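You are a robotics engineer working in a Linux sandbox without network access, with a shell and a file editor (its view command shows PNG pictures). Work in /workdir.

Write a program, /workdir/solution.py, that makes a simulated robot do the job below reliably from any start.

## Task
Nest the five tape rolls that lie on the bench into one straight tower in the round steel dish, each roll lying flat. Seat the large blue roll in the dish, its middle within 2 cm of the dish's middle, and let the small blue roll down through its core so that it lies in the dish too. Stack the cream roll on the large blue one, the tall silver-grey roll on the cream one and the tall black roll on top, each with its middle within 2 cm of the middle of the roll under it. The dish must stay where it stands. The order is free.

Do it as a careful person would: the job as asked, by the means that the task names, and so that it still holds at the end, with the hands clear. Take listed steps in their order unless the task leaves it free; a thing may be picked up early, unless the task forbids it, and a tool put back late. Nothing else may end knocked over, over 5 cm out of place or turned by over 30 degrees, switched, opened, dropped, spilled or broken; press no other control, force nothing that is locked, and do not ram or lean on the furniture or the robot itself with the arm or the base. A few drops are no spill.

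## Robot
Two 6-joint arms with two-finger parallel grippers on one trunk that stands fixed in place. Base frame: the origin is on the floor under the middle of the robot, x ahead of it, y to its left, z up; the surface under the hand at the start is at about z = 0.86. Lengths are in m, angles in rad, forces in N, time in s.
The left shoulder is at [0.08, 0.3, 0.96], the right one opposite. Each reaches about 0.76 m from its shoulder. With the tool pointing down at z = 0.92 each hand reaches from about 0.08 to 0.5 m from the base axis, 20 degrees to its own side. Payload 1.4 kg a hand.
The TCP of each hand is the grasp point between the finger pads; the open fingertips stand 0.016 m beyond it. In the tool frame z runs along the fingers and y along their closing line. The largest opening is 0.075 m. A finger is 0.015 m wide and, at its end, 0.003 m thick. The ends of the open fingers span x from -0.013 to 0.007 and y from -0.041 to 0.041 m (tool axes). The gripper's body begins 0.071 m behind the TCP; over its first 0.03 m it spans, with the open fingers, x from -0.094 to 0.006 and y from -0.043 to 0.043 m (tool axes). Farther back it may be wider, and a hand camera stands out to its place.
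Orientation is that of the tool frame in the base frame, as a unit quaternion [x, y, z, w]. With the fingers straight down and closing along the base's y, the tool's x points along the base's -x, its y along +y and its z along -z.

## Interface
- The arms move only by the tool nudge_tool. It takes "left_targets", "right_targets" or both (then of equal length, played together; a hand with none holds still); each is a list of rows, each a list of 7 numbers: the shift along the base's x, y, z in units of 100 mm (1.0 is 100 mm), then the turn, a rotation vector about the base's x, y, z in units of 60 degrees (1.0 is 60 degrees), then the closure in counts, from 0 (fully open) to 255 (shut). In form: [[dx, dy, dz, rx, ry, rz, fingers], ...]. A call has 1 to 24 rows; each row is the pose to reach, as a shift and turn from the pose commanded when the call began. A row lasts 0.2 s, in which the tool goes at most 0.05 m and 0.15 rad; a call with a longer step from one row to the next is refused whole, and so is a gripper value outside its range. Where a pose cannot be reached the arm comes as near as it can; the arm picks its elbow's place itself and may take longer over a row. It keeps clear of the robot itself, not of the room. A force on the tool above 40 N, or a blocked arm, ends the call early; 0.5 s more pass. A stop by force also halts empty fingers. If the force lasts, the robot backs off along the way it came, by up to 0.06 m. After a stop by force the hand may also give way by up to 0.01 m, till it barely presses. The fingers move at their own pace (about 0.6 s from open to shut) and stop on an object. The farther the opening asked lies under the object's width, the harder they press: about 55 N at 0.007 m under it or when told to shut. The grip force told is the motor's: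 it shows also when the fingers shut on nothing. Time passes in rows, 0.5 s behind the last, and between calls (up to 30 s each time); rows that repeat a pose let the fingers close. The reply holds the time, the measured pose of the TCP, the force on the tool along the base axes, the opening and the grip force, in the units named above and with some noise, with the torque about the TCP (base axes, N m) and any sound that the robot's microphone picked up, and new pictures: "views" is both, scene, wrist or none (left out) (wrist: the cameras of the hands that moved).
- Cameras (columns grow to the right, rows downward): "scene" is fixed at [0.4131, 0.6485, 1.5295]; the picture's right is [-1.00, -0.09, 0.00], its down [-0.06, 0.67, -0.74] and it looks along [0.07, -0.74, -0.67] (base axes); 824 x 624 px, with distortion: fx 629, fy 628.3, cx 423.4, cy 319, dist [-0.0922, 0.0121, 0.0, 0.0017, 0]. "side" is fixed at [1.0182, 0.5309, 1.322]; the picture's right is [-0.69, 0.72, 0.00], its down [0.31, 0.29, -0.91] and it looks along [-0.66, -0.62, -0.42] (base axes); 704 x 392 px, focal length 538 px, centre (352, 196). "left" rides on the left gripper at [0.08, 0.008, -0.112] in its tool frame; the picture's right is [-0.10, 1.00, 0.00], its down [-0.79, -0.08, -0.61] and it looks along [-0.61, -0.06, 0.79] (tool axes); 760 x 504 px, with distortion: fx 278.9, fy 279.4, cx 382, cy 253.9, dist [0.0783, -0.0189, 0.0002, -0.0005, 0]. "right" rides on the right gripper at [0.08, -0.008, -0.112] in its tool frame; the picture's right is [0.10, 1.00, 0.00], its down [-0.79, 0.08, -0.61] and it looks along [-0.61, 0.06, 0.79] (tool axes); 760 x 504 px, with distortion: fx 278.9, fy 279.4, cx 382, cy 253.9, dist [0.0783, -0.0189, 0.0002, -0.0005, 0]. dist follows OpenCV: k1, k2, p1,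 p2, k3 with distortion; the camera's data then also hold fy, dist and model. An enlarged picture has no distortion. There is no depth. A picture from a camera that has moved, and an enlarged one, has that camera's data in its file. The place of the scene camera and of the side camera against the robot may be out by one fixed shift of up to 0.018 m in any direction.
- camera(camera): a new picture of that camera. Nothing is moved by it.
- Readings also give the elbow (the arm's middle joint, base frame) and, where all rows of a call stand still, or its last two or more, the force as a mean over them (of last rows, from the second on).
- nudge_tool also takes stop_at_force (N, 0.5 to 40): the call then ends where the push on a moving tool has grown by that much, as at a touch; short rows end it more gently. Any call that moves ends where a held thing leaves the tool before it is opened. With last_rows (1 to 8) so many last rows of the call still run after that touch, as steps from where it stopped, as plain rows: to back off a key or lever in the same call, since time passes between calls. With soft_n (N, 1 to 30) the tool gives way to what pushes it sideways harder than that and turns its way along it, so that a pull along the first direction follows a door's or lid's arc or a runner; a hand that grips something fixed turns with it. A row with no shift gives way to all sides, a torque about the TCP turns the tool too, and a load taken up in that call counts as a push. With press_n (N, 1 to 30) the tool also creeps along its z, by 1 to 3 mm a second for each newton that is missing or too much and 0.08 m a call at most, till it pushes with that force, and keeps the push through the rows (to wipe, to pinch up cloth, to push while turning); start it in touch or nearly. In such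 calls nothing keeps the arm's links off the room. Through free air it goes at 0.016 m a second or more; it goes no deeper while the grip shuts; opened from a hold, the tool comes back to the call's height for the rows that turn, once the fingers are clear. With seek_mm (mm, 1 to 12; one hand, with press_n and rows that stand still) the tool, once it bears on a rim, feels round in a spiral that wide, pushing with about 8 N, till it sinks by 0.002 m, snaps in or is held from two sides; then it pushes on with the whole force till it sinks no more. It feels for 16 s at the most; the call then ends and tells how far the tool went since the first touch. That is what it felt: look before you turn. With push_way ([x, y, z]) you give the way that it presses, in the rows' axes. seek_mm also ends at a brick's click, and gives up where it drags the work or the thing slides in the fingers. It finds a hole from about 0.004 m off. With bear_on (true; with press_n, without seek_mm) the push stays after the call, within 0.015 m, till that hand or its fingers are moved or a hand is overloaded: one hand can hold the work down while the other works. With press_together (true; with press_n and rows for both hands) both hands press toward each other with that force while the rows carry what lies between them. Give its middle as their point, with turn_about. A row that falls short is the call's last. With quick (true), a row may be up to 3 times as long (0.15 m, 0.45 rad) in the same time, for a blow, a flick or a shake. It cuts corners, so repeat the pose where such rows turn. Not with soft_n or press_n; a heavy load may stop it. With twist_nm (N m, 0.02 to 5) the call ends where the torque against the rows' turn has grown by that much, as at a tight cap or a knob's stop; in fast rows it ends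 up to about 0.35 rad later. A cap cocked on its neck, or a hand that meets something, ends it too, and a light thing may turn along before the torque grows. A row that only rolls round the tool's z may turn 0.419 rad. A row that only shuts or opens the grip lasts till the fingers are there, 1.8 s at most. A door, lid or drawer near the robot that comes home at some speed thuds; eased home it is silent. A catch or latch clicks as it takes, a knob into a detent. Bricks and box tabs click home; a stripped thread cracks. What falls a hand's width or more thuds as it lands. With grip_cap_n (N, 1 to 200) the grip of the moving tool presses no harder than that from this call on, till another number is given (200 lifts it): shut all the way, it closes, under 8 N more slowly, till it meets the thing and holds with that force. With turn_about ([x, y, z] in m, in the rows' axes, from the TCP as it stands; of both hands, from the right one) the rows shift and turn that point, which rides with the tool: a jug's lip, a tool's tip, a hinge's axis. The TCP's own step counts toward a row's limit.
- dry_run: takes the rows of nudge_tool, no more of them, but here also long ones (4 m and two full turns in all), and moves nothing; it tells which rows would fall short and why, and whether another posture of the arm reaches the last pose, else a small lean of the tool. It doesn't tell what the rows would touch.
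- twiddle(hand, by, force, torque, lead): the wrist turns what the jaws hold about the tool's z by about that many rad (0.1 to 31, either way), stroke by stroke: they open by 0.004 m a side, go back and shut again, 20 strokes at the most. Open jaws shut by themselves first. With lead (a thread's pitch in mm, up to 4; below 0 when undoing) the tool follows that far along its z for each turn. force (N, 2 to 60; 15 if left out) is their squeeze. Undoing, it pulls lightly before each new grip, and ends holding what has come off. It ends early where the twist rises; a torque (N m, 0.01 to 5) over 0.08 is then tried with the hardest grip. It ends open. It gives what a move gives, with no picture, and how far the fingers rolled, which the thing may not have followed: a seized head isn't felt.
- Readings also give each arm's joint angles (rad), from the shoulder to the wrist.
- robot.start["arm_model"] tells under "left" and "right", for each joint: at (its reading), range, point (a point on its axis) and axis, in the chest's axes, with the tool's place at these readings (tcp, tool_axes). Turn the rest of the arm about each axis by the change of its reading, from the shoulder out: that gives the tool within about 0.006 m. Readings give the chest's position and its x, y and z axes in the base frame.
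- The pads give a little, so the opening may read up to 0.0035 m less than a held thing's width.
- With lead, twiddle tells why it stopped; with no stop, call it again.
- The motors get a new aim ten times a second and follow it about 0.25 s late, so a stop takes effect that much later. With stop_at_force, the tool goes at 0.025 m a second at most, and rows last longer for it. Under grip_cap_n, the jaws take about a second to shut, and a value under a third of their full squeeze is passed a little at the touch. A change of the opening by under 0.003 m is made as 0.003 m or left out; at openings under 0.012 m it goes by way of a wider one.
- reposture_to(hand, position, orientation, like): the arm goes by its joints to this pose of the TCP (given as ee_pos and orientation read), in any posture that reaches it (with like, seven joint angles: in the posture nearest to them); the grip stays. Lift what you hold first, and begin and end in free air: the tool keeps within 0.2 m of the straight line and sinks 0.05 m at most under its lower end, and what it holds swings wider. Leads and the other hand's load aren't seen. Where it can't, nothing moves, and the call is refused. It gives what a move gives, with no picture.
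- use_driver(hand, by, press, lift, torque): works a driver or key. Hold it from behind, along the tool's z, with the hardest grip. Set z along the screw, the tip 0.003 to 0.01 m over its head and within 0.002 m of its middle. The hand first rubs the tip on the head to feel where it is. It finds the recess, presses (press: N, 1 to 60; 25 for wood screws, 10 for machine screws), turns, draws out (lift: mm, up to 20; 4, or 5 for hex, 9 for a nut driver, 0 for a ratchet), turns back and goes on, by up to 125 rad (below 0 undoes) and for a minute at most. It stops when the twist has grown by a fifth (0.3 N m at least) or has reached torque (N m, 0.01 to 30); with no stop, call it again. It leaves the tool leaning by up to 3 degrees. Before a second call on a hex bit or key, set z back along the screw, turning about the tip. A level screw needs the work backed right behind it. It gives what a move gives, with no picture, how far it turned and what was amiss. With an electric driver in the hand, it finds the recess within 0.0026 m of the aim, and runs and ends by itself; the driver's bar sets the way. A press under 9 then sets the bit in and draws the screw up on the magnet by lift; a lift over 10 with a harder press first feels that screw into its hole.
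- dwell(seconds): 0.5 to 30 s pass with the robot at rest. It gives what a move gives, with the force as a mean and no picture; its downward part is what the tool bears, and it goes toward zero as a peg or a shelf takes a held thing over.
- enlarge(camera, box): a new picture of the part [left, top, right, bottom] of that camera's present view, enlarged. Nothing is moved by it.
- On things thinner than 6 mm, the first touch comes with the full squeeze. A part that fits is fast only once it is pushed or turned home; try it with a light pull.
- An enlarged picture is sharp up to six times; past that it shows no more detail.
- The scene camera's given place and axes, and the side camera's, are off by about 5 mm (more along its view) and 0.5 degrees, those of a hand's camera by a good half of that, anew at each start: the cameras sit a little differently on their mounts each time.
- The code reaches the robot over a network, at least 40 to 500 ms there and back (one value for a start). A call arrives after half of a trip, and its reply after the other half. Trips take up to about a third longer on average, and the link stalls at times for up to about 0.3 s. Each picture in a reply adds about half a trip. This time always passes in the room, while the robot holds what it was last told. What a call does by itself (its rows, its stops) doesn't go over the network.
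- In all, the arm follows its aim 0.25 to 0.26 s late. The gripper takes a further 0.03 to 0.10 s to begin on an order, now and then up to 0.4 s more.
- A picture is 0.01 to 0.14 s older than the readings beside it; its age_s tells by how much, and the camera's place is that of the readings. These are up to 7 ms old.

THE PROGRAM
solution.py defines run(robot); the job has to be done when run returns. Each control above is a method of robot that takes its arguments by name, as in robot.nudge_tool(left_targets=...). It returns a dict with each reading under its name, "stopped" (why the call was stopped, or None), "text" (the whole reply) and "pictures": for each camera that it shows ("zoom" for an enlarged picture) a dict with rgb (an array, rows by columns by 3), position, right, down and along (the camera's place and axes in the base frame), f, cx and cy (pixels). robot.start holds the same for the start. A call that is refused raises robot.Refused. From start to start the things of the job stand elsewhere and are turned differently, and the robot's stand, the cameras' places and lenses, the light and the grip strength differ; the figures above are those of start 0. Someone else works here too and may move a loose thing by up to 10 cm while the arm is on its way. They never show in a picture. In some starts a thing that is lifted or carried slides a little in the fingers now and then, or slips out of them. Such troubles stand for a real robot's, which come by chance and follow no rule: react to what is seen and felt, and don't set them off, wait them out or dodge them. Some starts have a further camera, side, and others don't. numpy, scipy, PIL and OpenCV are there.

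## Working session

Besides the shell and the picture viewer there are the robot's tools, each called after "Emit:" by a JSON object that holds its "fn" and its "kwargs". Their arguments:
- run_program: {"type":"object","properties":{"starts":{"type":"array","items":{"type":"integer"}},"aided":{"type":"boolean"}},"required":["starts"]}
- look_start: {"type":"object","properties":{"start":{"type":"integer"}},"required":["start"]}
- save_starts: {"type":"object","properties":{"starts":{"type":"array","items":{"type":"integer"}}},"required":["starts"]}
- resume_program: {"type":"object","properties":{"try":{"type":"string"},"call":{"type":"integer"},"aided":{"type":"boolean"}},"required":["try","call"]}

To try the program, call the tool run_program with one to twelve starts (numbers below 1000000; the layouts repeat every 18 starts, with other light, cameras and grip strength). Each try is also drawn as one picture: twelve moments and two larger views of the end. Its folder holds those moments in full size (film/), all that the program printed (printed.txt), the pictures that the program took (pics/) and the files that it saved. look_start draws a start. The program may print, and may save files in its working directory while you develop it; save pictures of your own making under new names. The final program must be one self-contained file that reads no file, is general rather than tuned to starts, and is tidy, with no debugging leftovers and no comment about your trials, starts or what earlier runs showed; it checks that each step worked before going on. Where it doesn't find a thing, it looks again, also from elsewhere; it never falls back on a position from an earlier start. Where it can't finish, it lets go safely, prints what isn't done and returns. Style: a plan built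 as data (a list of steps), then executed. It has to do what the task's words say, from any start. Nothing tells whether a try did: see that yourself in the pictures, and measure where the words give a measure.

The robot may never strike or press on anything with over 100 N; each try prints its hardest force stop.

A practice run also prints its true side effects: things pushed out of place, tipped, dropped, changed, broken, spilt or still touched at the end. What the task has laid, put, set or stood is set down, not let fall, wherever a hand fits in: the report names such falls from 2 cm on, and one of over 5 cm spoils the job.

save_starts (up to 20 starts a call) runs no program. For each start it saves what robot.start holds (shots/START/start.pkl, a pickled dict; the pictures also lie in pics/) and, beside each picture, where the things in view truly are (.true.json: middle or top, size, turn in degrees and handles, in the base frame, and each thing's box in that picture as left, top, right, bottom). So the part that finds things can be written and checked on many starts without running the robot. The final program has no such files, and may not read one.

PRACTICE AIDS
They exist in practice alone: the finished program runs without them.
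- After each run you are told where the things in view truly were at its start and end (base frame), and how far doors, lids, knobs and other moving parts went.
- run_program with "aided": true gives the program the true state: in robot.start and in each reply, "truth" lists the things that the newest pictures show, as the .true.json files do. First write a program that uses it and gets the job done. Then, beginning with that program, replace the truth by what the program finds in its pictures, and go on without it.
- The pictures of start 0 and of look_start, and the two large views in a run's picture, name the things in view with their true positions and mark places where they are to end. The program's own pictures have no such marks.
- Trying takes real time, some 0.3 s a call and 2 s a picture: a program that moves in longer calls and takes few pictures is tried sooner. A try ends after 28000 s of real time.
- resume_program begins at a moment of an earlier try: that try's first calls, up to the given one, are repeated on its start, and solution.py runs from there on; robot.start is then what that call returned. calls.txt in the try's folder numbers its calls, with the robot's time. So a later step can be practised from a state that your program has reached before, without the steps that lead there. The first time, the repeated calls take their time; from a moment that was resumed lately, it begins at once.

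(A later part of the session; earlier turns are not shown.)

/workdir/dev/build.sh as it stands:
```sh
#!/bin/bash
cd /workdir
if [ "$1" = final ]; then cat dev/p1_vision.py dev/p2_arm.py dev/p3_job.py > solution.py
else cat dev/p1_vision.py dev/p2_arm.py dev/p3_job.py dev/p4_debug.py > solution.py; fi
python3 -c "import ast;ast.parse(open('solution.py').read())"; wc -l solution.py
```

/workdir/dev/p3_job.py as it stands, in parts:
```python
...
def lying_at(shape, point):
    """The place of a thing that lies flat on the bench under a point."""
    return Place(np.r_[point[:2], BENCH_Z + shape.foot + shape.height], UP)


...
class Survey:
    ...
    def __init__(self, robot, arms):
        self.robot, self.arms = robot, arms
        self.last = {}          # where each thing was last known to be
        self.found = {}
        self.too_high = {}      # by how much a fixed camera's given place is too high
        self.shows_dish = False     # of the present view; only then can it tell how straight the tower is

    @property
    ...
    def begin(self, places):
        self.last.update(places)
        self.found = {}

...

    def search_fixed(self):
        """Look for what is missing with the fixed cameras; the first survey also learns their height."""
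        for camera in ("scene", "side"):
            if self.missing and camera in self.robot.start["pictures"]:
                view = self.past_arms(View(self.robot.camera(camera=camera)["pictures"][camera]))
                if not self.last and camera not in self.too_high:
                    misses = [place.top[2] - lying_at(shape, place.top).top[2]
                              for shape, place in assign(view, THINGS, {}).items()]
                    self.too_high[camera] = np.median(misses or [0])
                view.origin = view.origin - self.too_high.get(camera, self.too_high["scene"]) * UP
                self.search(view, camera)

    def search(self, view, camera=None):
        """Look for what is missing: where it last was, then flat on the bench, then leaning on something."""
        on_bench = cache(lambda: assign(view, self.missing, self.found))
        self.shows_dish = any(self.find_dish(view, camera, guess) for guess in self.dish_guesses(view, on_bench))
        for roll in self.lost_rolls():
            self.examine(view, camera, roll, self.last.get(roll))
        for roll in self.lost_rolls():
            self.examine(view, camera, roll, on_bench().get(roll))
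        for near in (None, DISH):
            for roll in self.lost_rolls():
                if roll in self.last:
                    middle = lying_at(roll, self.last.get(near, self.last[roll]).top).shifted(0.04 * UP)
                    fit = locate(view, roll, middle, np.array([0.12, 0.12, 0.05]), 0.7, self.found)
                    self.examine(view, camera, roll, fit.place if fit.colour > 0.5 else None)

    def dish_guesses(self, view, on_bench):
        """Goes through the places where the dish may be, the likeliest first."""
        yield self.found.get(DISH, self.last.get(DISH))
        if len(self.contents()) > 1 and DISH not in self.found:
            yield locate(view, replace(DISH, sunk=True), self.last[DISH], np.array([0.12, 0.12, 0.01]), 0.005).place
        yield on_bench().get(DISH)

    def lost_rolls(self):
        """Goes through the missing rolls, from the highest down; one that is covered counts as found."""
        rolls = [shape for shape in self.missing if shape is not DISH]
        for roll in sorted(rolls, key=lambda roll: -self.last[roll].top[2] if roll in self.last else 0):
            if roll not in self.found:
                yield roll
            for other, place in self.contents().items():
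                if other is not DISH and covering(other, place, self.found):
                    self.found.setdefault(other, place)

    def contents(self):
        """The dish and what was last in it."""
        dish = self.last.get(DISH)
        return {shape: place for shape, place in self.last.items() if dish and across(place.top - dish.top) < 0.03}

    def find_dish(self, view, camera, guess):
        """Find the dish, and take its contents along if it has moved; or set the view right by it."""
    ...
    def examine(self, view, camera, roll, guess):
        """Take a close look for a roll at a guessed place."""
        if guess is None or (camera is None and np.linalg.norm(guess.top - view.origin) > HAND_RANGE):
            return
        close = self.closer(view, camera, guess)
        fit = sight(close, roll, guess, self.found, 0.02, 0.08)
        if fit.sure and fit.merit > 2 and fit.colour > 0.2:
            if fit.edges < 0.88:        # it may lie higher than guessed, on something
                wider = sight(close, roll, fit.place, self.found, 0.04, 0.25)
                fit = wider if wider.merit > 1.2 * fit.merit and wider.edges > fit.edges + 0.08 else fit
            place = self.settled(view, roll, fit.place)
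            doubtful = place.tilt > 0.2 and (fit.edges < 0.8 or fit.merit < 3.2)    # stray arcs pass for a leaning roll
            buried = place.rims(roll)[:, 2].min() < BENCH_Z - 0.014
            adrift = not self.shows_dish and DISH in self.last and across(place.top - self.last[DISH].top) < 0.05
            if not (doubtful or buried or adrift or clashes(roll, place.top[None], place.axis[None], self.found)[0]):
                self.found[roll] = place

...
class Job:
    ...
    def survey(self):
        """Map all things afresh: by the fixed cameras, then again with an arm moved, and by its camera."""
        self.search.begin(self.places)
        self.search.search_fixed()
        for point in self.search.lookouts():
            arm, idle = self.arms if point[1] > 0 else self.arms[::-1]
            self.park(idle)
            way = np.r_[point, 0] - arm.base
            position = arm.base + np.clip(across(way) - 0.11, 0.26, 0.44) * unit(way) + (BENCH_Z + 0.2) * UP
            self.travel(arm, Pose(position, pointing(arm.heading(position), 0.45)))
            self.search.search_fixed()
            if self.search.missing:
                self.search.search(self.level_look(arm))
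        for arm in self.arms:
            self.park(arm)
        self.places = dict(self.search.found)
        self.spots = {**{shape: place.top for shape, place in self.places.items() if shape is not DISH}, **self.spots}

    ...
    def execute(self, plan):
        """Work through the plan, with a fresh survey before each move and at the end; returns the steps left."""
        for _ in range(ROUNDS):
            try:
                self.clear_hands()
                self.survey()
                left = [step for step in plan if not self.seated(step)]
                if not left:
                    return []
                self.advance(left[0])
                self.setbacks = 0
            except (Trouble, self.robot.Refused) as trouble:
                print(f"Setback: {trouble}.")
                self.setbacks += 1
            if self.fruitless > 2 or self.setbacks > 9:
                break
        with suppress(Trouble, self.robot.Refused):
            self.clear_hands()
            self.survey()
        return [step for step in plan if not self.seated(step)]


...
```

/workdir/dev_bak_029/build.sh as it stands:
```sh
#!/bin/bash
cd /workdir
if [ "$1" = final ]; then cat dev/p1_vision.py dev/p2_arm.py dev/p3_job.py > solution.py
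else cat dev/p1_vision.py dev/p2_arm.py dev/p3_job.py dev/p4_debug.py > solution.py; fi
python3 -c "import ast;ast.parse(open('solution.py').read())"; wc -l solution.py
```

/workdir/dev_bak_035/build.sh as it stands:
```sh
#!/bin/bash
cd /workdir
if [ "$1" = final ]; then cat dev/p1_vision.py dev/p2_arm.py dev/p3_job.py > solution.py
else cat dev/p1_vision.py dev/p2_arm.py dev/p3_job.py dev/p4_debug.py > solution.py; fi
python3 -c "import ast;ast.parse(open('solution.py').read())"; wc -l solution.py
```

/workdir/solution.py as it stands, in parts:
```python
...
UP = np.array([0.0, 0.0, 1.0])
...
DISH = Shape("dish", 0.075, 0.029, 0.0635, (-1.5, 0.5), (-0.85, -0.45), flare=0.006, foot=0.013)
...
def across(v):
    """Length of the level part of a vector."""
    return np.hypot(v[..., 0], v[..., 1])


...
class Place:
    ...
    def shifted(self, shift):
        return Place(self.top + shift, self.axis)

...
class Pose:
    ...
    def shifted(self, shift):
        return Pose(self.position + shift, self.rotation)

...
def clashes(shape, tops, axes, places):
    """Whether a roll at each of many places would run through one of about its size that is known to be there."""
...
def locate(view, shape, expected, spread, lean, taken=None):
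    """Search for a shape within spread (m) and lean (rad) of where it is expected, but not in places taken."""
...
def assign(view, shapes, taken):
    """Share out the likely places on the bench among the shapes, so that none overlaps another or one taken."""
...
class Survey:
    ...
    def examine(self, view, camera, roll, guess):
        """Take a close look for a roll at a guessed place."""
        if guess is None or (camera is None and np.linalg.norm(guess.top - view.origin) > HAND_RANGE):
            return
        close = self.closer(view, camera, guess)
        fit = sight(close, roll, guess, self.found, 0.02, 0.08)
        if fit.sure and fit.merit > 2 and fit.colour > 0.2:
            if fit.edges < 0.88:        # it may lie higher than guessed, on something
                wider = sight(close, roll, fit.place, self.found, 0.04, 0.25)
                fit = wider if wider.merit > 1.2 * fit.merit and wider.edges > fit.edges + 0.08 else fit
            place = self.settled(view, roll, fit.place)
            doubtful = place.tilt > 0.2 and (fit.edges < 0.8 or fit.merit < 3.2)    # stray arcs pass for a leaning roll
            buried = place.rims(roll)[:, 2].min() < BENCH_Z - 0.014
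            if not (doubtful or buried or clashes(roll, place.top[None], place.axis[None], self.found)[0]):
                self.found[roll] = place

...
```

```bash
cd /workdir && python3 - <<'E'
p='dev/p3_job.py'; s=open(p).read()
def rep(a,b):
    global s
    assert s.count(a)==1,(s.count(a),a); s=s.replace(a,b)
rep('''        self.shows_dish = False     # of the present view; only then can it tell how straight the tower is
''','')
rep('''            adrift = not self.shows_dish and DISH in self.last and across(place.top - self.last[DISH].top) < 0.05
            if not (doubtful or buried or adrift or clashes(''','''            if not (doubtful or buried or clashes(''')
a=s.index('    def search(self, view, camera=None):'); b=s.index('    def dish_guesses')
s=s[:a]+'''    def search(self, view, camera=None):
        """Look for what is missing: where it last was, then flat on the bench, then leaning on something."""
        on_bench = cache(lambda: assign(view, self.missing, {**self.contents(), **self.found}))
        shows_dish = any(self.find_dish(view, camera, guess) for guess in self.dish_guesses(view, on_bench))
        skip = () if shows_dish else self.contents()        # the tower can only be measured against the dish
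        for roll in self.lost_rolls(skip):
            self.examine(view, camera, roll, self.last.get(roll))
        for roll in self.lost_rolls(skip):
            self.examine(view, camera, roll, on_bench().get(roll))
        for near in (None, DISH):
            for roll in self.lost_rolls(skip):
                if shows_dish and roll in self.last:
                    middle = lying_at(roll, self.last.get(near, self.last[roll]).top).shifted(0.04 * UP)
                    fit = locate(view, roll, middle, np.array([0.12, 0.12, 0.05]), 0.7, self.found)
                    self.examine(view, camera, roll, fit.place if fit.colour > 0.5 else None)

'''+s[b:]
rep('''    def lost_rolls(self):''','''    def lost_rolls(self, skip):''')
rep('''        rolls = [shape for shape in self.missing if shape is not DISH]
''','''        rolls = [shape for shape in self.missing if shape is not DISH and shape not in skip]
''')
rep('''    def search_fixed(self):
        """Look for what is missing with the fixed cameras; the first survey also learns their height."""
        for camera in ("scene", "side"):
''','''    def search_fixed(self, cameras):
        """Look for what is missing with fixed cameras; the first survey also learns their height."""
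        for camera in cameras:
''')
rep('''        self.search.begin(self.places)
        self.search.search_fixed()
''','''        cameras = ("scene", "side")[:3 - self.setbacks % 4]     # if setbacks go on, one of them may be misleading
        self.search.begin(self.places)
        self.search.search_fixed(cameras)
''')
rep('''            self.search.search_fixed()
''','''            self.search.search_fixed(cameras)
''')
rep('''if self.fruitless > 2 or self.setbacks > 9:''','''if self.fruitless > 3 or self.setbacks > 11:''')
open(p,'w').write(s)
E
awk 'length>120{print FILENAME":"FNR}' dev/p[123]_*.py; dev/build.sh; echo "ROUNDS = 9" >> solution.py; grep -n "def _ex2\|search_fixed" dev/p[4567]*.py
```

```text
1316 solution.py
dev/p5_fault.py:24:def _ex2(self, view, camera, roll, guess):
dev/p7_blind.py:5:def _ex2(self, view, camera, roll, guess):
```

Emit:
{"fn": "run_program", "kwargs": {"starts": [88,67], "aided": true}}

```text
start 88: the program ran to its end; ended at 484 s after 225 calls; force stops 0; side effects: none; picture: runs/037_start88/film.png
truly, at the start (base frame, m): masking tape middle [0.403, -0.253, 0.872], turned 57.0 degrees; screw dish middle [0.413, 0.069, 0.881], turned -17.0 degrees; insulating tape middle [0.483, -0.085, 0.869], turned -2.0 degrees; masking tape middle [0.4, 0.229, 0.872], turned -90.0 degrees; duct tape middle [0.478, 0.393, 0.884], turned -61.0 degrees; duct tape middle [0.568, -0.261, 0.884], turned -39.0 degrees; sponge middle [0.61, 0.38, 0.876]; brass gear middle [0.63, 0.24, 0.866], turned -90.0 degrees; nylon pinion middle [0.66, 0.175, 0.866], turned -90.0 degrees; 3 x 10 mm flange screw middle [0.635, -0.123, 0.863], turned 41.0 degrees; stripped tape transport middle [0.615, 0.1, 0.868], turned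 -87.0 degrees; 3 x 8 mm tapping screw middle [0.644, -0.13, 0.862], turned -37.0 degrees; push rivet middle [0.624, -0.094, 0.863], turned -37.0 degrees; 3 x 8 mm tapping screw middle [0.617, -0.084, 0.862], turned 15.0 degrees; 2.5 x 4 mm tapping screw middle [0.624, -0.09, 0.863], turned -90.0 degrees; 3 x 8 mm flange screw middle [0.624, -0.082, 0.863], turned 158.0 degrees
truly, at the end (base frame, m): masking tape middle [0.41, 0.067, 0.886], turned 97.0 degrees; screw dish middle [0.413, 0.069, 0.881], turned -17.0 degrees; masking tape middle [0.415, 0.063, 0.911], turned -115.0 degrees; duct tape middle [0.416, 0.064, 0.948], turned -113.0 degrees; duct tape middle [0.413, 0.067, 0.996], turned 25.0 degrees; drive pulley middle [0.6, 0.185, 0.867], turned -90.0 degrees; sponge middle [0.61, 0.38, 0.876]; brass gear middle [0.63, 0.24, 0.866], turned -90.0 degrees; felt oil applicator middle [0.38, -0.66, 0.886], turned -90.0 degrees; wire basket middle [0.435, 0.64, 0.897], turned -90.0 degrees; stripped tape transport middle [0.615, 0.1, 0.868], turned -87.0 degrees; drip tray middle [0.435, 0.64, 0.868], turned -90.0 degrees; 3 x 10 mm flange screw middle [0.635, -0.123, 0.863], turned 41.0 degrees; 3 x 8 mm tapping screw middle [0.617, -0.084, 0.862], turned 15.0 degrees; push rivet middle [0.624, -0.094, 0.863], turned -37.0 degrees; nylon pinion middle [0.66, 0.175, 0.866], turned -90.0 degrees
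truly, parts that move: input selector turns from -55 (shut) to 55 (open) degrees: -55 at the start, -55 to -55 on the way, -55 at the end; bath start key slides from 0 (shut) to 2 (open) mm: -0 at the start, -0 to -0 on the way, -0 at the end; bath timer turns from -45 (shut) to 45 (open) degrees: 0 at the start, 0 to 0 on the way, 0 at the end; bath lid turns from 0 (shut) to 100 (open) degrees: -0 at the start, -0 to -0 on the way, -0 at the end
The tower stands in the dish.

start 67: the program ran to its end; ended at 454 s after 189 calls; force stops 0; side effects: none; picture: runs/037_start67/film.png
truly, at the start (base frame, m): masking tape middle [0.459, -0.126, 0.872], turned -86.0 degrees; screw dish middle [0.411, 0.07, 0.881], turned -3.0 degrees; insulating tape middle [0.594, -0.195, 0.869], turned -72.0 degrees; masking tape middle [0.36, 0.24, 0.872], turned 8.0 degrees; duct tape middle [0.438, 0.394, 0.884], turned 157.0 degrees; duct tape middle [0.565, -0.37, 0.884], turned 169.0 degrees; sponge middle [0.61, 0.38, 0.876]; brass gear middle [0.63, 0.24, 0.866], turned -90.0 degrees; drive pulley middle [0.6, 0.185, 0.867], turned -90.0 degrees; nylon pinion middle [0.66, 0.175, 0.866], turned -90.0 degrees; stripped tape transport middle [0.615, 0.1, 0.868], turned -87.0 degrees; bath start key middle [0.598, 0.565, 0.901], slid to -0.0 (shut 0.0, open 0.002); push rivet middle [0.624, -0.094, 0.863], turned -37.0 degrees; 2.5 x 4 mm tapping screw middle [0.631, -0.099, 0.863], turned -90.0 degrees; 3 x 8 mm tapping screw middle [0.617, -0.084, 0.862], turned 15.0 degrees; 2.5 x 4 mm tapping screw middle [0.624, -0.09, 0.863], turned -90.0 degrees
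truly, at the end (base frame, m): masking tape middle [0.408, 0.073, 0.886], turned -60.0 degrees; screw dish middle [0.411, 0.07, 0.881], turned -3.0 degrees; masking tape middle [0.411, 0.069, 0.911], turned -16.0 degrees; duct tape middle [0.412, 0.071, 0.948], turned 113.0 degrees; duct tape middle [0.414, 0.071, 0.996], turned -132.0 degrees; drive pulley middle [0.6, 0.185, 0.867], turned -90.0 degrees; sponge middle [0.61, 0.38, 0.876]; brass gear middle [0.63, 0.24, 0.866], turned -90.0 degrees; wire basket middle [0.435, 0.64, 0.897], turned -90.0 degrees; drip tray middle [0.435, 0.64, 0.868], turned -90.0 degrees; felt oil applicator middle [0.38, -0.66, 0.886], turned -90.0 degrees; stripped tape transport middle [0.615, 0.1, 0.868], turned -87.0 degrees; nylon pinion middle [0.66, 0.175, 0.866], turned -90.0 degrees; 3 x 10 mm flange screw middle [0.635, -0.123, 0.863], turned 41.0 degrees; bath start key middle [0.598, 0.565, 0.901], slid to -0.0 (shut 0.0, open 0.002); 3 x 8 mm tapping screw middle [0.617, -0.084, 0.862], turned 15.0 degrees
truly, parts that move: bath start key slides from 0 (shut) to 2 (open) mm: -0 at the start, -0 to -0 on the way, -0 at the end; input selector turns from -55 (shut) to 55 (open) degrees: -55 at the start, -55 to -55 on the way, -55 at the end; bath timer turns from -45 (shut) to 45 (open) degrees: 0 at the start, 0 to 0 on the way, 0 at the end; bath lid turns from 0 (shut) to 100 (open) degrees: -0 at the start, -0 to -0 on the way, -0 at the end; outer nylon roller turns from 0 (shut) to 360 (open) degrees: 0 at the start, 0 to 0 on the way, 0 at the end; test key slides from 0 (shut) to 2 (open) mm: -0 at the start, -0 to -0 on the way, -0 at the end
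The tower stands in the dish.
```

```bash
cd /workdir && ls -la && cat dev/build.sh && wc -l dev/p*.py && ls
```

```text
total 4308
drwxr-xr-x  13 agent agent    4096 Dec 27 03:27 .
drwxr-xr-x  22 root  root     4096 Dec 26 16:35 ..
drwxr-xr-x   2 agent agent    4096 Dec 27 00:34 dev
drwxr-xr-x   2 agent agent    4096 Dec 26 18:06 dev_bak_007
drwxr-xr-x   2 agent agent    4096 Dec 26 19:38 dev_bak_012
drwxr-xr-x   2 agent agent    4096 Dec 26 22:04 dev_bak_020
drwxr-xr-x   2 agent agent    4096 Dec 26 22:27 dev_bak_025
drwxr-xr-x   2 agent agent    4096 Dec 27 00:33 dev_bak_029
drwxr-xr-x   2 agent agent    4096 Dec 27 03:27 dev_bak_035
-rw-r--r--   1 agent agent   58257 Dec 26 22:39 final_v1.py.txt
-rw-r--r--   1 agent agent   58511 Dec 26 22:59 final_v2.py.txt
-rw-r--r--   1 agent agent   61355 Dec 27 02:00 final_v3.py.txt
-rw-r--r--   1 agent agent 3465417 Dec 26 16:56 m0.png
-rw-r--r--   1 agent agent  630781 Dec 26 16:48 m1.png
drwxr-xr-x   2 agent agent    4096 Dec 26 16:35 pics
drwxr-xr-x 128 agent agent    4096 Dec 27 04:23 runs
drwxr-xr-x  39 agent agent    4096 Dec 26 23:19 shots
-rw-r--r--   1 agent agent   68420 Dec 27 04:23 solution.py
drwxr-xr-x   3 agent agent    4096 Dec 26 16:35 start0
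-rw-r--r--   1 agent agent     810 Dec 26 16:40 summ.py
#!/bin/bash
cd /workdir
if [ "$1" = final ]; then cat dev/p1_vision.py dev/p2_arm.py dev/p3_job.py > solution.py
else cat dev/p1_vision.py dev/p2_arm.py dev/p3_job.py dev/p4_debug.py > solution.py; fi
python3 -c "import ast;ast.parse(open('solution.py').read())"; wc -l solution.py
  492 dev/p1_vision.py
  180 dev/p2_arm.py
  548 dev/p3_job.py
   96 dev/p4_debug.py
   32 dev/p5_fault.py
    7 dev/p6_noside.py
    8 dev/p7_blind.py
 1363 total
dev
dev_bak_007
dev_bak_012
dev_bak_020
dev_bak_025
dev_bak_029
dev_bak_035
final_v1.py.txt
final_v2.py.txt
final_v3.py.txt
m0.png
m1.png
pics
runs
shots
solution.py
start0
summ.py
```

```bash
cd /workdir && cat dev/p3_job.py
```

```text
# --------------------------------------------------------------------- the map

LOOKOUTS = np.array([(x, y * side) for side in (1, -1) for x, y in ((0.4, 0.38), (0.58, 0.34), (0.6, 0.1), (0.4, 0.1))])
HAND_RANGE = 0.45   # how far off a hand camera can place a roll


def lying_at(shape, point):
    """The place of a thing that lies flat on the bench under a point."""
    return Place(np.r_[point[:2], BENCH_Z + shape.foot + shape.height], UP)


def seat(step, base):
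    """Where a step's roll belongs, its base being at that place."""
    return Place(base.top + (step.roll.height - step.inside * step.base.height) * UP, UP)


def covering(shape, place, places):
    """The rolls that lie over a thing, the highest first."""
    above = [roll for roll, other in places.items() if roll not in (DISH, shape)
             and across(other.top - place.top) < shape.radius + roll.radius - 0.015
             and other.top[2] > place.top[2] + 0.004
             and other.top[2] - roll.height + roll.radius * np.sin(other.tilt) > place.top[2] - 0.012]
    return sorted(above, key=lambda roll: -places[roll].top[2])


def headroom(points, places):
    """How far the points have to rise to be over the bench and the things near them."""
    need = BENCH_Z - points[:, 2].min()
    for shape, place in places.items():
        over = across(points - place.top) < shape.radius + 0.04
        if over.any():
            need = max(need, place.rims(shape)[:, 2].max() - points[over, 2].min())
    return need


def sight(view, shape, expected, places, spread, lean):
    """Search a view for a thing, allowing for what the other things hide of it."""
    rolls = {roll: place for roll, place in places.items() if roll not in (DISH, shape)}
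    if shape is DISH:
        sunk = any(across(place.top - expected.top) < 0.04 and place.top[2] < expected.top[2]
                   for place in rolls.values())
    else:
        dish = places.get(DISH)
        sunk = bool(dish and across(dish.top - expected.top) < 0.04 and expected.top[2] < dish.top[2] + 0.008)
    farthest = across(expected.top - view.origin) + 0.04
    view = view.without([place.rims(roll) for roll, place in rolls.items()
                         if place.top[2] > expected.top[2] + 0.012 and across(place.top - view.origin) < farthest])
    return locate(view, replace(shape, sunk=sunk), expected, spread, lean)


class Survey:
    """A search for all the things, in one view after another."""

    def __init__(self, robot, arms):
        self.robot, self.arms = robot, arms
        self.last = {}          # where each thing was last known to be
        self.found = {}
        self.too_high = {}      # by how much a fixed camera's given place is too high

    @property
    def missing(self):
        return [shape for shape in THINGS if shape not in self.found]

    def begin(self, places):
        self.last.update(places)
        self.found = {}

    def lookouts(self):
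        """Goes through points for a hand to look at: where the missing things last were, then all the bench."""
        yield from (self.last[shape].top[:2] for shape in THINGS if shape in self.last and shape in self.missing)
        yield from (point for point in LOOKOUTS if self.missing)

    def past_arms(self, view):
        return view.without([part for arm in self.arms for part in arm.bulk()])

    def search_fixed(self, cameras):
        """Look for what is missing with fixed cameras; the first survey also learns their height."""
        for camera in cameras:
            if self.missing and camera in self.robot.start["pictures"]:
                view = self.past_arms(View(self.robot.camera(camera=camera)["pictures"][camera]))
                if not self.last and camera not in self.too_high:
                    misses = [place.top[2] - lying_at(shape, place.top).top[2]
                              for shape, place in assign(view, THINGS, {}).items()]
                    self.too_high[camera] = np.median(misses or [0])
                view.origin = view.origin - self.too_high.get(camera, self.too_high["scene"]) * UP
                self.search(view, camera)

    def search(self, view, camera=None):
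        """Look for what is missing: where it last was, then flat on the bench, then leaning on something."""
        on_bench = cache(lambda: assign(view, self.missing, {**self.contents(), **self.found}))
        shows_dish = any(self.find_dish(view, camera, guess) for guess in self.dish_guesses(view, on_bench))
        skip = () if shows_dish else self.contents()        # the tower can only be measured against the dish
        for roll in self.lost_rolls(skip):
            self.examine(view, camera, roll, self.last.get(roll))
        for roll in self.lost_rolls(skip):
            self.examine(view, camera, roll, on_bench().get(roll))
        for near in (None, DISH):
            for roll in self.lost_rolls(skip):
                if shows_dish and roll in self.last:
                    middle = lying_at(roll, self.last.get(near, self.last[roll]).top).shifted(0.04 * UP)
                    fit = locate(view, roll, middle, np.array([0.12, 0.12, 0.05]), 0.7, self.found)
                    self.examine(view, camera, roll, fit.place if fit.colour > 0.5 else None)

    def dish_guesses(self, view, on_bench):
        """Goes through the places where the dish may be, the likeliest first."""
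        yield self.found.get(DISH, self.last.get(DISH))
        if len(self.contents()) > 1 and DISH not in self.found:
            yield locate(view, replace(DISH, sunk=True), self.last[DISH], np.array([0.12, 0.12, 0.01]), 0.005).place
        yield on_bench().get(DISH)

    def lost_rolls(self, skip):
        """Goes through the missing rolls, from the highest down; one that is covered counts as found."""
        rolls = [shape for shape in self.missing if shape is not DISH and shape not in skip]
        for roll in sorted(rolls, key=lambda roll: -self.last[roll].top[2] if roll in self.last else 0):
            if roll not in self.found:
                yield roll
            for other, place in self.contents().items():
                if other is not DISH and covering(other, place, self.found):
                    self.found.setdefault(other, place)

    def contents(self):
        """The dish and what was last in it."""
        dish = self.last.get(DISH)
        return {shape: place for shape, place in self.last.items() if dish and across(place.top - dish.top) < 0.03}

    def find_dish(self, view, camera, guess):
        """Find the dish, and take its contents along if it has moved; or set the view right by it."""
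        if guess is None:
            return False
        guess, last, contents = lying_at(DISH, guess.top), self.last.get(DISH), self.contents()
        shifted = {shape: place.shifted(guess.top - last.top) for shape, place in contents.items()}
        fit = sight(self.closer(view, camera, guess), DISH, guess, shifted, 0.02, 0.005 if camera else 0.08)
        seen = Place(view.at_height(fit.place.top, guess.top[2]), UP)
        moved = across(seen.top - last.top) if last else 0
        if not fit.sure or (moved > 0.03 and fit.merit < 1):
            return False
        dish = self.found.setdefault(DISH, last if last and moved < (0.006 if camera == "scene" else 0.03) else seen)
        if camera != "scene" or across(dish.top - seen.top) > 0.006:
            view.origin = view.origin + dish.top - seen.top
        self.last.update({shape: place.shifted(dish.top - last.top) for shape, place in contents.items()})
        return True

    def examine(self, view, camera, roll, guess):
        """Take a close look for a roll at a guessed place."""
        if guess is None or (camera is None and np.linalg.norm(guess.top - view.origin) > HAND_RANGE):
            return
        close = self.closer(view, camera, guess)
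        fit = sight(close, roll, guess, self.found, 0.02, 0.08)
        if fit.sure and fit.merit > 2 and fit.colour > 0.2:
            if fit.edges < 0.88:        # it may lie higher than guessed, on something
                wider = sight(close, roll, fit.place, self.found, 0.04, 0.25)
                fit = wider if wider.merit > 1.2 * fit.merit and wider.edges > fit.edges + 0.08 else fit
            place = self.settled(view, roll, fit.place)
            doubtful = place.tilt > 0.2 and (fit.edges < 0.8 or fit.merit < 3.2)    # stray arcs pass for a leaning roll
            buried = place.rims(roll)[:, 2].min() < BENCH_Z - 0.014
            if not (doubtful or buried or clashes(roll, place.top[None], place.axis[None], self.found)[0]):
                self.found[roll] = place

    def closer(self, view, camera, place):
        """An enlargement of a fixed camera's view around a place."""
        if camera is None:
            return view
        half = view.size / 7
        middle = np.clip(view.project(place.top), half, view.size - half)
        reply = self.robot.enlarge(camera=camera, box=[int(v) for v in np.r_[middle - half, middle + half]])
        zoomed = View(reply["pictures"]["zoom"], 2, view.bench)
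        zoomed.origin = view.origin
        return self.past_arms(zoomed)

    def settled(self, view, roll, place):
        """A level roll is at the height of the bench, or of its place in the tower, if the sighting agrees."""
        for known in filter(None, (self.contents().get(roll), lying_at(roll, place.top))):
            top = view.at_height(place.top, known.top[2])
            level = max(place.tilt, known.tilt) < 0.07
            if level and abs((place.top - top)[2]) < 0.019 and across(top - known.top) < 0.04:
                return Place(top, UP)
        return place


# --------------------------------------------------------------------- the job

PITCHES = np.radians(np.arange(20, 66, 5))
TURNS = np.radians(np.arange(-45, 46, 15))
DETOUR = 0.008      # the effort of putting a roll down on the way
PLAY = 0.007        # a step by which the fingers are opened
ROUNDS = 40


@dataclass(frozen=True)
class Move:
    """A way to take a roll to a goal: the arm, and where the roll is in its tool frame."""
    effort: float
    goal: Place
    arm: Arm = None
    hold: Place = None


class Job:
    """The map of the things, and the moves that work through the plan."""

    def __init__(self, robot):
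        self.robot = robot
        self.arms = [Arm(robot, "left"), Arm(robot, "right")]
        self.places = {}    # where each thing lies; a carried roll isn't in it
        self.search = Survey(robot, self.arms)
        self.spots = {}     # where each roll first lay: patches of the bench that are free of clutter
        self.setbacks = 0   # in a row
        self.fruitless = 0  # surveys in a row that left nothing to try

    def seated(self, step):
        if step.roll not in self.places or step.base not in self.places:
            return False
        place = self.places[step.roll]
        miss = place.top - seat(step, self.places[step.base]).top
        return across(miss) < (0.018 if step.inside else 0.014) and abs(miss[2]) < 0.012 and place.tilt < 0.07

    # ------------------------------------------------------------------ looking

    def survey(self):
        """Map all things afresh: by the fixed cameras, then again with an arm moved, and by its camera."""
        cameras = ("scene", "side")[:3 - self.setbacks % 4]     # if setbacks go on, one of them may be misleading
        self.search.begin(self.places)
        self.search.search_fixed(cameras)
        for point in self.search.lookouts():
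            arm, idle = self.arms if point[1] > 0 else self.arms[::-1]
            self.park(idle)
            way = np.r_[point, 0] - arm.base
            position = arm.base + np.clip(across(way) - 0.11, 0.26, 0.44) * unit(way) + (BENCH_Z + 0.2) * UP
            self.travel(arm, Pose(position, pointing(arm.heading(position), 0.45)))
            self.search.search_fixed(cameras)
            if self.search.missing:
                self.search.search(self.level_look(arm))
        for arm in self.arms:
            self.park(arm)
        self.places = dict(self.search.found)
        self.spots = {**{shape: place.top for shape, place in self.places.items() if shape is not DISH}, **self.spots}

    def level_look(self, arm):
        """The hand camera's view; till the arm has its bearings, it is set level by the clearest thing on the bench."""
        view = arm.look()
        if not arm.oriented:
            fits = [locate(view, shape, place, 0.03, 0.1) for shape, place in assign(view, THINGS, {}).items()]
            fits = [fit for fit in fits if fit.sure and fit.merit > 3 and fit.place.tilt < 0.16]
            if fits:
                arm.level_by(view, max(fits, key=lambda fit: fit.merit).place)
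        return view

    def sight_lying(self, arm, view, shape, spread, lean):
        """Where the hand camera shows a thing of the map, or None.  A level one also shows how the tool leans."""
        known = self.places[shape]
        fit = sight(view, shape, known, {**self.places, arm.roll: arm.load} if arm.roll else self.places, spread, lean)
        if not fit.sure:        # in deep shadow, a faint outline just where it is expected bears the map out
            return known if fit.edges > 0.55 and np.linalg.norm(fit.place.top - known.top) < 0.003 else None
        return arm.level_by(view, fit.place) if known.tilt < 0.01 else fit.place

    def sight_roll(self, arm, view, roll, spread, lean):
        """Find a roll of the map afresh.  Its height is the map's, so it sets that of the arm right."""
        place = self.sight_lying(arm, view, roll, spread, lean)
        if place is None:
            raise Trouble(f"the {roll.name} isn't where it was")
        rise = (place.top - self.places[roll].top) * UP
        arm.bias, self.places[roll] = arm.bias + rise, place.shifted(-rise)

    def sight_base(self, arm, view, base, spread, lean):
        """Set the arm's readings right by a part of the tower; tells whether it was seen."""
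        place = self.sight_lying(arm, view, base, spread, lean)
        if place:
            arm.bias = arm.bias + place.top - self.places[base].top
        return place is not None

    def sight_load(self, arm, view):
        """Find the carried roll afresh, as it may have slid in the fingers; tells whether its place is known."""
        fit = sight(view, arm.roll, arm.load, self.places, 0.005, 0.06)
        if fit.edges < 0.75:
            slid = sight(view, arm.roll, arm.load.shifted(-0.01 * UP), self.places, 0.025, 0.35)
            if slid.merit > max(1.3 * fit.merit, 2):
                fit = slid
        if fit.sure:
            arm.hold = arm.pose.to_tool(fit.place)
        return fit.edges > 0.53

    def came_along(self, arm, view, roll):
        """Whether a roll that was let go is seen on the fingers rather than where it was put."""
        hanging = sight(view, roll, arm.load, self.places, 0.008, 0.15)
        lifted = hanging.sure and hanging.place.top[2] > self.places[roll].top[2] + 0.01
        return lifted and hanging.edges > sight(view, roll, self.places[roll], self.places, 0.008, 0.04).edges

    def take_bearings(self, arm):
        """Learn how an arm's readings stand to the map, from a look at the top of the tower."""
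        arm.bias, arm.twist = np.zeros(3), Rot.identity()
        shape = (covering(DISH, self.places[DISH], self.places) + [DISH])[0]
        top = self.places[shape].top
        back = 0.09 * unit((arm.base - top) * [1, 1, 0])
        self.travel(arm, Pose(top + back + 0.07 * UP, pointing(arm.heading(top), 0.45)))
        arm.oriented = self.sight_base(arm, arm.look(), shape, 0.035, 0.1)
        if not arm.oriented:
            raise Trouble(f"the {shape.name} isn't where it was")

    # ----------------------------------------------------------------- planning

    def approach(self, arm, roll, hold, place):
        """The easiest way to have a hold on a roll at a place: its effort, and the heading (None if there is none)."""
        hand, options = hand_points(roll.wall + 0.01), [(np.inf, None)]
        others = {shape: other for shape, other in self.places.items() if shape is not roll}
        idle = next(other.rest.position for other in self.arms if other is not arm)
        for turn in TURNS:
            heading = arm.heading(place.top) + turn
            pose = pose_for(hold, place, heading)
            reach = min(arm.spare_reach(pose.shifted(shift)) for shift in (0, 0.02 * UP))
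            if reach > 0.003:
                points = pose.points(hand)
                room = clearances(points, others)
                if room.min() > -0.008 and across(np.vstack([points, place.rims(roll)]) - idle).min() > 0.13:
                    strain = 0.5 * max(0.03 - reach, 0) + max(0.015 - reach, 0) + 0.004 * turn ** 2
                    options.append((strain + np.maximum(0.012 - room, 0).sum(), heading))
        return min(options, key=lambda option: option[0])

    def best_move(self, roll, start, goal):
        """The arm and the hold that serve best at both ends; after setbacks the choice is varied."""
        moves, whim = [], np.random.default_rng(self.setbacks)
        for arm, pitch, side in product(self.arms, PITCHES, (-1, 1)):
            hold = wall_pinch(roll, pitch, side)
            effort = 0.012 * abs(pitch - 0.5) + 0.25 * max(pitch - 0.8, 0) ** 2 + 0.001 * self.setbacks * whim.random()
            effort += sum(self.approach(arm, roll, hold, place)[0] for place in (start, goal))
            moves.append(Move(effort, goal, arm, hold))
        return min(moves, key=lambda move: move.effort)

    def free_spots(self, roll):
        """Places on the bench where a roll can be put down."""
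        spots = [lying_at(roll, point) for shape, point in self.spots.items() if shape.radius > roll.radius - 0.003]
        return [spot for spot in spots if all(across(spot.top - place.top) > roll.radius + shape.radius + 0.003
                                              for shape, place in self.places.items())]

    def route(self, roll, goal):
        """The first move of a roll toward a goal: straight there, or to a spot from where it is easier to take."""
        direct = self.best_move(roll, self.places[roll], goal)
        options = [(direct.effort, direct)]
        for spot in self.free_spots(roll):
            onward = self.best_move(roll, spot, goal).effort + DETOUR
            if onward < direct.effort:
                move = self.best_move(roll, self.places[roll], spot)
                options.append((move.effort + onward, move))
        return min(options, key=lambda option: option[0])[1]

    # ------------------------------------------------------------------- moving

    def way_over(self, arm, goal):
        """Poses from the arm's to a goal, no higher over the things on the way than it takes to clear them."""
        start, body = arm.pose, arm.body()
        things = {shape: place for shape, place in {**self.search.last, **self.places}.items() if shape is not arm.roll}
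        count = 2 + int(across(goal.position - start.position) / 0.02)
        poses = [start.towards(goal, share) for share in np.linspace(0, 1, count)]
        heights = np.array([pose.position[2] + headroom(pose.points(body), things) for pose in poses])
        heights += arm.slump + (0.042 if arm.roll else 0.034)     # a load may slide down in the fingers
        heights[[0, -1]] = np.maximum(heights[[0, -1]], [start.position[2], goal.position[2]])
        heights = (heights - 0.02 * np.abs(np.subtract.outer(range(count), range(count)))).max(1)
        heights = np.minimum(np.maximum.accumulate(heights), np.maximum.accumulate(heights[::-1])[::-1])
        return [pose.shifted((z - pose.position[2]) * UP) for pose, z in zip(poses, heights)]

    def travel(self, arm, goal):
        """Rise till the hand is clear of everything, then go to a pose."""
        for _ in range(6):
            way = self.way_over(arm, goal)
            lack = (way[0].position - arm.pose.position)[2]
            if lack < 0.006:
                return arm.follow([arm.within_reach(pose, 0.012) for pose in way[1:] + [goal]])
            arm.rise(lack)
        raise Trouble(f"the {arm.name} hand doesn't get clear")

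    def park(self, arm):
        if across(arm.rest.position - arm.pose.position) > 0.04:
            self.travel(arm, arm.rest)
            arm.aim = arm.reading.position[2]

    def heading_for(self, arm, roll, hold, place):
        heading = self.approach(arm, roll, hold, place)[1]
        if heading is None:
            raise Trouble(f"the {arm.name} hand can't reach there with its hold on the {roll.name}")
        return heading

    def pick(self, arm, roll, hold):
        """Close in on a roll by sight, pinch its wall and lift it."""
        if not arm.oriented:
            self.take_bearings(arm)
        pose = pose_for(hold, self.places[roll], self.heading_for(arm, roll, hold, self.places[roll]))
        arm.set_gap(roll.wall + (0.012 if across(self.places[roll].top - self.places[DISH].top) < 0.02 else 0.02))
        self.travel(arm, pose.shifted(0.065 * slantwise(pose)))
        self.sight_roll(arm, arm.look(), roll, 0.025, 0.08)
        heading = self.heading_for(arm, roll, hold, self.places[roll])
        short = 0.004 * pointing(heading, 0).apply([1, 0, 0])       # the slanting tips enter nearest the far wall
        for height in (roll.pinch + 0.02, roll.pinch + 0.007, 0.0):
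            offset = height * UP + short * (height > 0)
            for _ in range(5):
                view = arm.move(pose_for(hold, self.places[roll], heading).shifted(offset))
                self.sight_roll(arm, view, roll, 0.008, 0.04)
                miss = arm.pose.position - offset - pose_for(hold, self.places[roll], heading).position
                aside, amiss = across(miss), abs(miss[2] + 0.0025)      # a little too deep does no harm
                if (aside < 0.0045 and amiss < 0.004 + 0.2 * height) or arm.slump > 0.035:
                    break
            if aside > 0.008 or amiss > 0.0065 + height:
                raise Trouble(f"the fingers don't get round the wall of the {roll.name}")
        arm.set_gap(0)
        if not -0.005 < arm.gap - roll.wall < 0.012:
            raise Trouble(f"the fingers missed the wall of the {roll.name}")
        arm.roll, arm.hold = roll, arm.pose.to_tool(self.places.pop(roll))
        self.sight_load(arm, arm.move(arm.pose.shifted(0.04 * UP)))

    def let_down(self, arm, goal, heading, into=None):
        """Lower the roll to a goal by short moves, aimed by sight till it is into its base; tells if it got there."""
        entry, slack = (into.height, 0.0025) if into else (0.0, 0.005)
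        pressed = 0.0
        for _ in range(24):
            miss, before = arm.load.top - goal.top, arm.pose.position[2]
            height = miss[2]
            if height < 0.001 or (height < 0.005 and pressed > 0.008):
                return across(miss) < 0.009
            if pressed > 0.028:
                break
            if across(miss) < slack or height < entry:
                drop = min(0.013, height + 0.002)
            else:
                drop = max(height - entry - 0.022 - 0.4 * across(miss), 0)
            view = arm.move(pose_for(arm.hold, goal.shifted((height - drop) * UP), heading), pace=0.008)
            pressed = max(pressed + drop - (before - arm.pose.position[2]), 0)
            if arm.load.top[2] > goal.top[2] + entry - 0.003:
                self.sight_load(arm, view)
            if into and arm.load.top[2] > goal.top[2] + entry + 0.005:
                self.sight_base(arm, view, into, 0.005, 0.03)
        return False

    def release(self, arm, goal, cramped=False):
        """Make sure that the roll is borne, open the fingers, draw them out and see that it stays behind."""
        arm.bed()
        roll = arm.roll
        self.places[roll], arm.roll = Place(np.r_[arm.load.top[:2], goal.top[2]], UP), None
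        arm.set_gap(arm.gap + (1 if cramped else 2) * PLAY)
        for attempt in range(3):
            if cramped or attempt:      # the inner finger may wedge in the core: move it, but not the outer one
                arm.follow([arm.pose.shifted(PLAY / 2 * np.sign(arm.hold.top[1]) * arm.pose.rotation.apply([0, 1, 0]))])
                arm.set_gap(arm.gap + PLAY)
            low = arm.pose
            arm.rise(roll.pinch + 0.01 + arm.slump)
            if not self.came_along(arm, arm.look(), roll):
                return
            arm.follow([low], pace=0.008)
        raise Trouble(f"the {roll.name} clings to the fingers")

    def put(self, arm, step):
        """Carry the roll to beside its base for a look at that, let it down onto its seat and let go."""
        goal, into = seat(step, self.places[step.base]), step.base if step.inside else None
        if not into:        # aim a little toward the dish's middle, so that errors don't add up to a lean
            inward = (self.places[DISH].top - goal.top) * [1, 1, 0]
            goal = goal.shifted(min(across(inward) / 2, 0.004) * unit(inward))
        for _ in range(3):
            heading = self.heading_for(arm, arm.roll, arm.hold, goal)
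            outward = np.sign(arm.hold.top[1]) * pointing(heading, 0).apply([0, 1, 0])
            beside = goal.shifted(0.06 * outward + (0.04 + step.inside * step.base.height) * UP)
            self.travel(arm, pose_for(arm.hold, beside, heading))
            view = arm.look()
            if not self.sight_load(arm, view):
                raise Trouble(f"the {step.roll.name} has slid out of sight")
            if not self.sight_base(arm, view, step.base, 0.02, 0.06):
                raise Trouble(f"the {step.base.name} isn't where it was")
            heading = self.heading_for(arm, arm.roll, arm.hold, goal)
            if self.let_down(arm, goal.shifted(0.0025 * step.inside * outward), heading, into):
                return self.release(arm, goal, cramped=step.inside)
        raise Trouble(f"the {step.roll.name} doesn't go down onto its seat")

    def put_down(self, arm, spots):
        """Set the carried roll down on the bench, at the easiest of some spots."""
        spots = sorted(spots, key=lambda spot: across(spot.top - arm.load.top))
        options = [(*self.approach(arm, arm.roll, arm.hold, spot), spot) for spot in spots]
        _, heading, spot = min(options, key=lambda option: option[0] + 0.01 * across(option[2].top - arm.load.top))
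        heading = arm.heading(spot.top) if heading is None else heading
        self.travel(arm, pose_for(arm.hold, spot.shifted(0.035 * UP), heading))
        self.sight_load(arm, arm.look())
        self.let_down(arm, spot, heading)
        self.release(arm, spot)

    # ------------------------------------------------------------ the whole job

    def advance(self, step):
        """Make one move toward a step: seat its roll, pass it nearer, or take away a roll that is in its way."""
        self.fruitless += 1
        for shape in (DISH, step.base, step.roll):
            if shape not in self.places:
                raise Trouble(f"the {shape.name} is nowhere to be seen")
        goal = seat(step, self.places[step.base])
        others = {shape: place for shape, place in self.places.items() if shape is not step.roll}
        in_the_way = [roll for shape in (step.roll, step.base) for roll in covering(shape, self.places[shape], others)]
        if in_the_way:
            roll = in_the_way[0]
            moves = [self.best_move(roll, self.places[roll], spot) for spot in self.free_spots(roll)]
            move = min(moves + [Move(np.inf, goal)], key=lambda move: move.effort)
        else:
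            roll, move = step.roll, self.route(step.roll, goal)
        if move.effort == np.inf:
            raise Trouble(f"no hand can take the {roll.name} anywhere")
        self.fruitless = 0
        self.pick(move.arm, roll, move.hold)
        if move.goal is goal:
            self.put(move.arm, step)
        else:
            self.put_down(move.arm, [move.goal])

    def clear_hands(self):
        """Put down or let go of whatever is held, and draw both hands back."""
        for arm in self.arms:
            if arm.roll and arm.pinching:
                self.put_down(arm, self.free_spots(arm.roll) or [lying_at(arm.roll, arm.load.top)])
            if arm.roll:
                self.places[arm.roll], arm.roll = lying_at(arm.roll, arm.load.top), None
            if arm.closure == 255:
                arm.set_gap(arm.gap + 0.012)
            if arm.pose.position[2] < BENCH_Z + 0.07:
                arm.rise(0.07)
            self.park(arm)

    def execute(self, plan):
        """Work through the plan, with a fresh survey before each move and at the end; returns the steps left."""
        for _ in range(ROUNDS):
            try:
                self.clear_hands()
                self.survey()
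                left = [step for step in plan if not self.seated(step)]
                if not left:
                    return []
                self.advance(left[0])
                self.setbacks = 0
            except (Trouble, self.robot.Refused) as trouble:
                print(f"Setback: {trouble}.")
                self.setbacks += 1
            if self.fruitless > 3 or self.setbacks > 11:
                break
        with suppress(Trouble, self.robot.Refused):
            self.clear_hands()
            self.survey()
        return [step for step in plan if not self.seated(step)]


def run(robot):
    left = Job(robot).execute(PLAN)
    for step in left:
        print(f"Not done: the {step.roll.name} isn't seated {'in' if step.inside else 'on'} the {step.base.name}.")
    if not left:
        print("The tower stands in the dish.")
```

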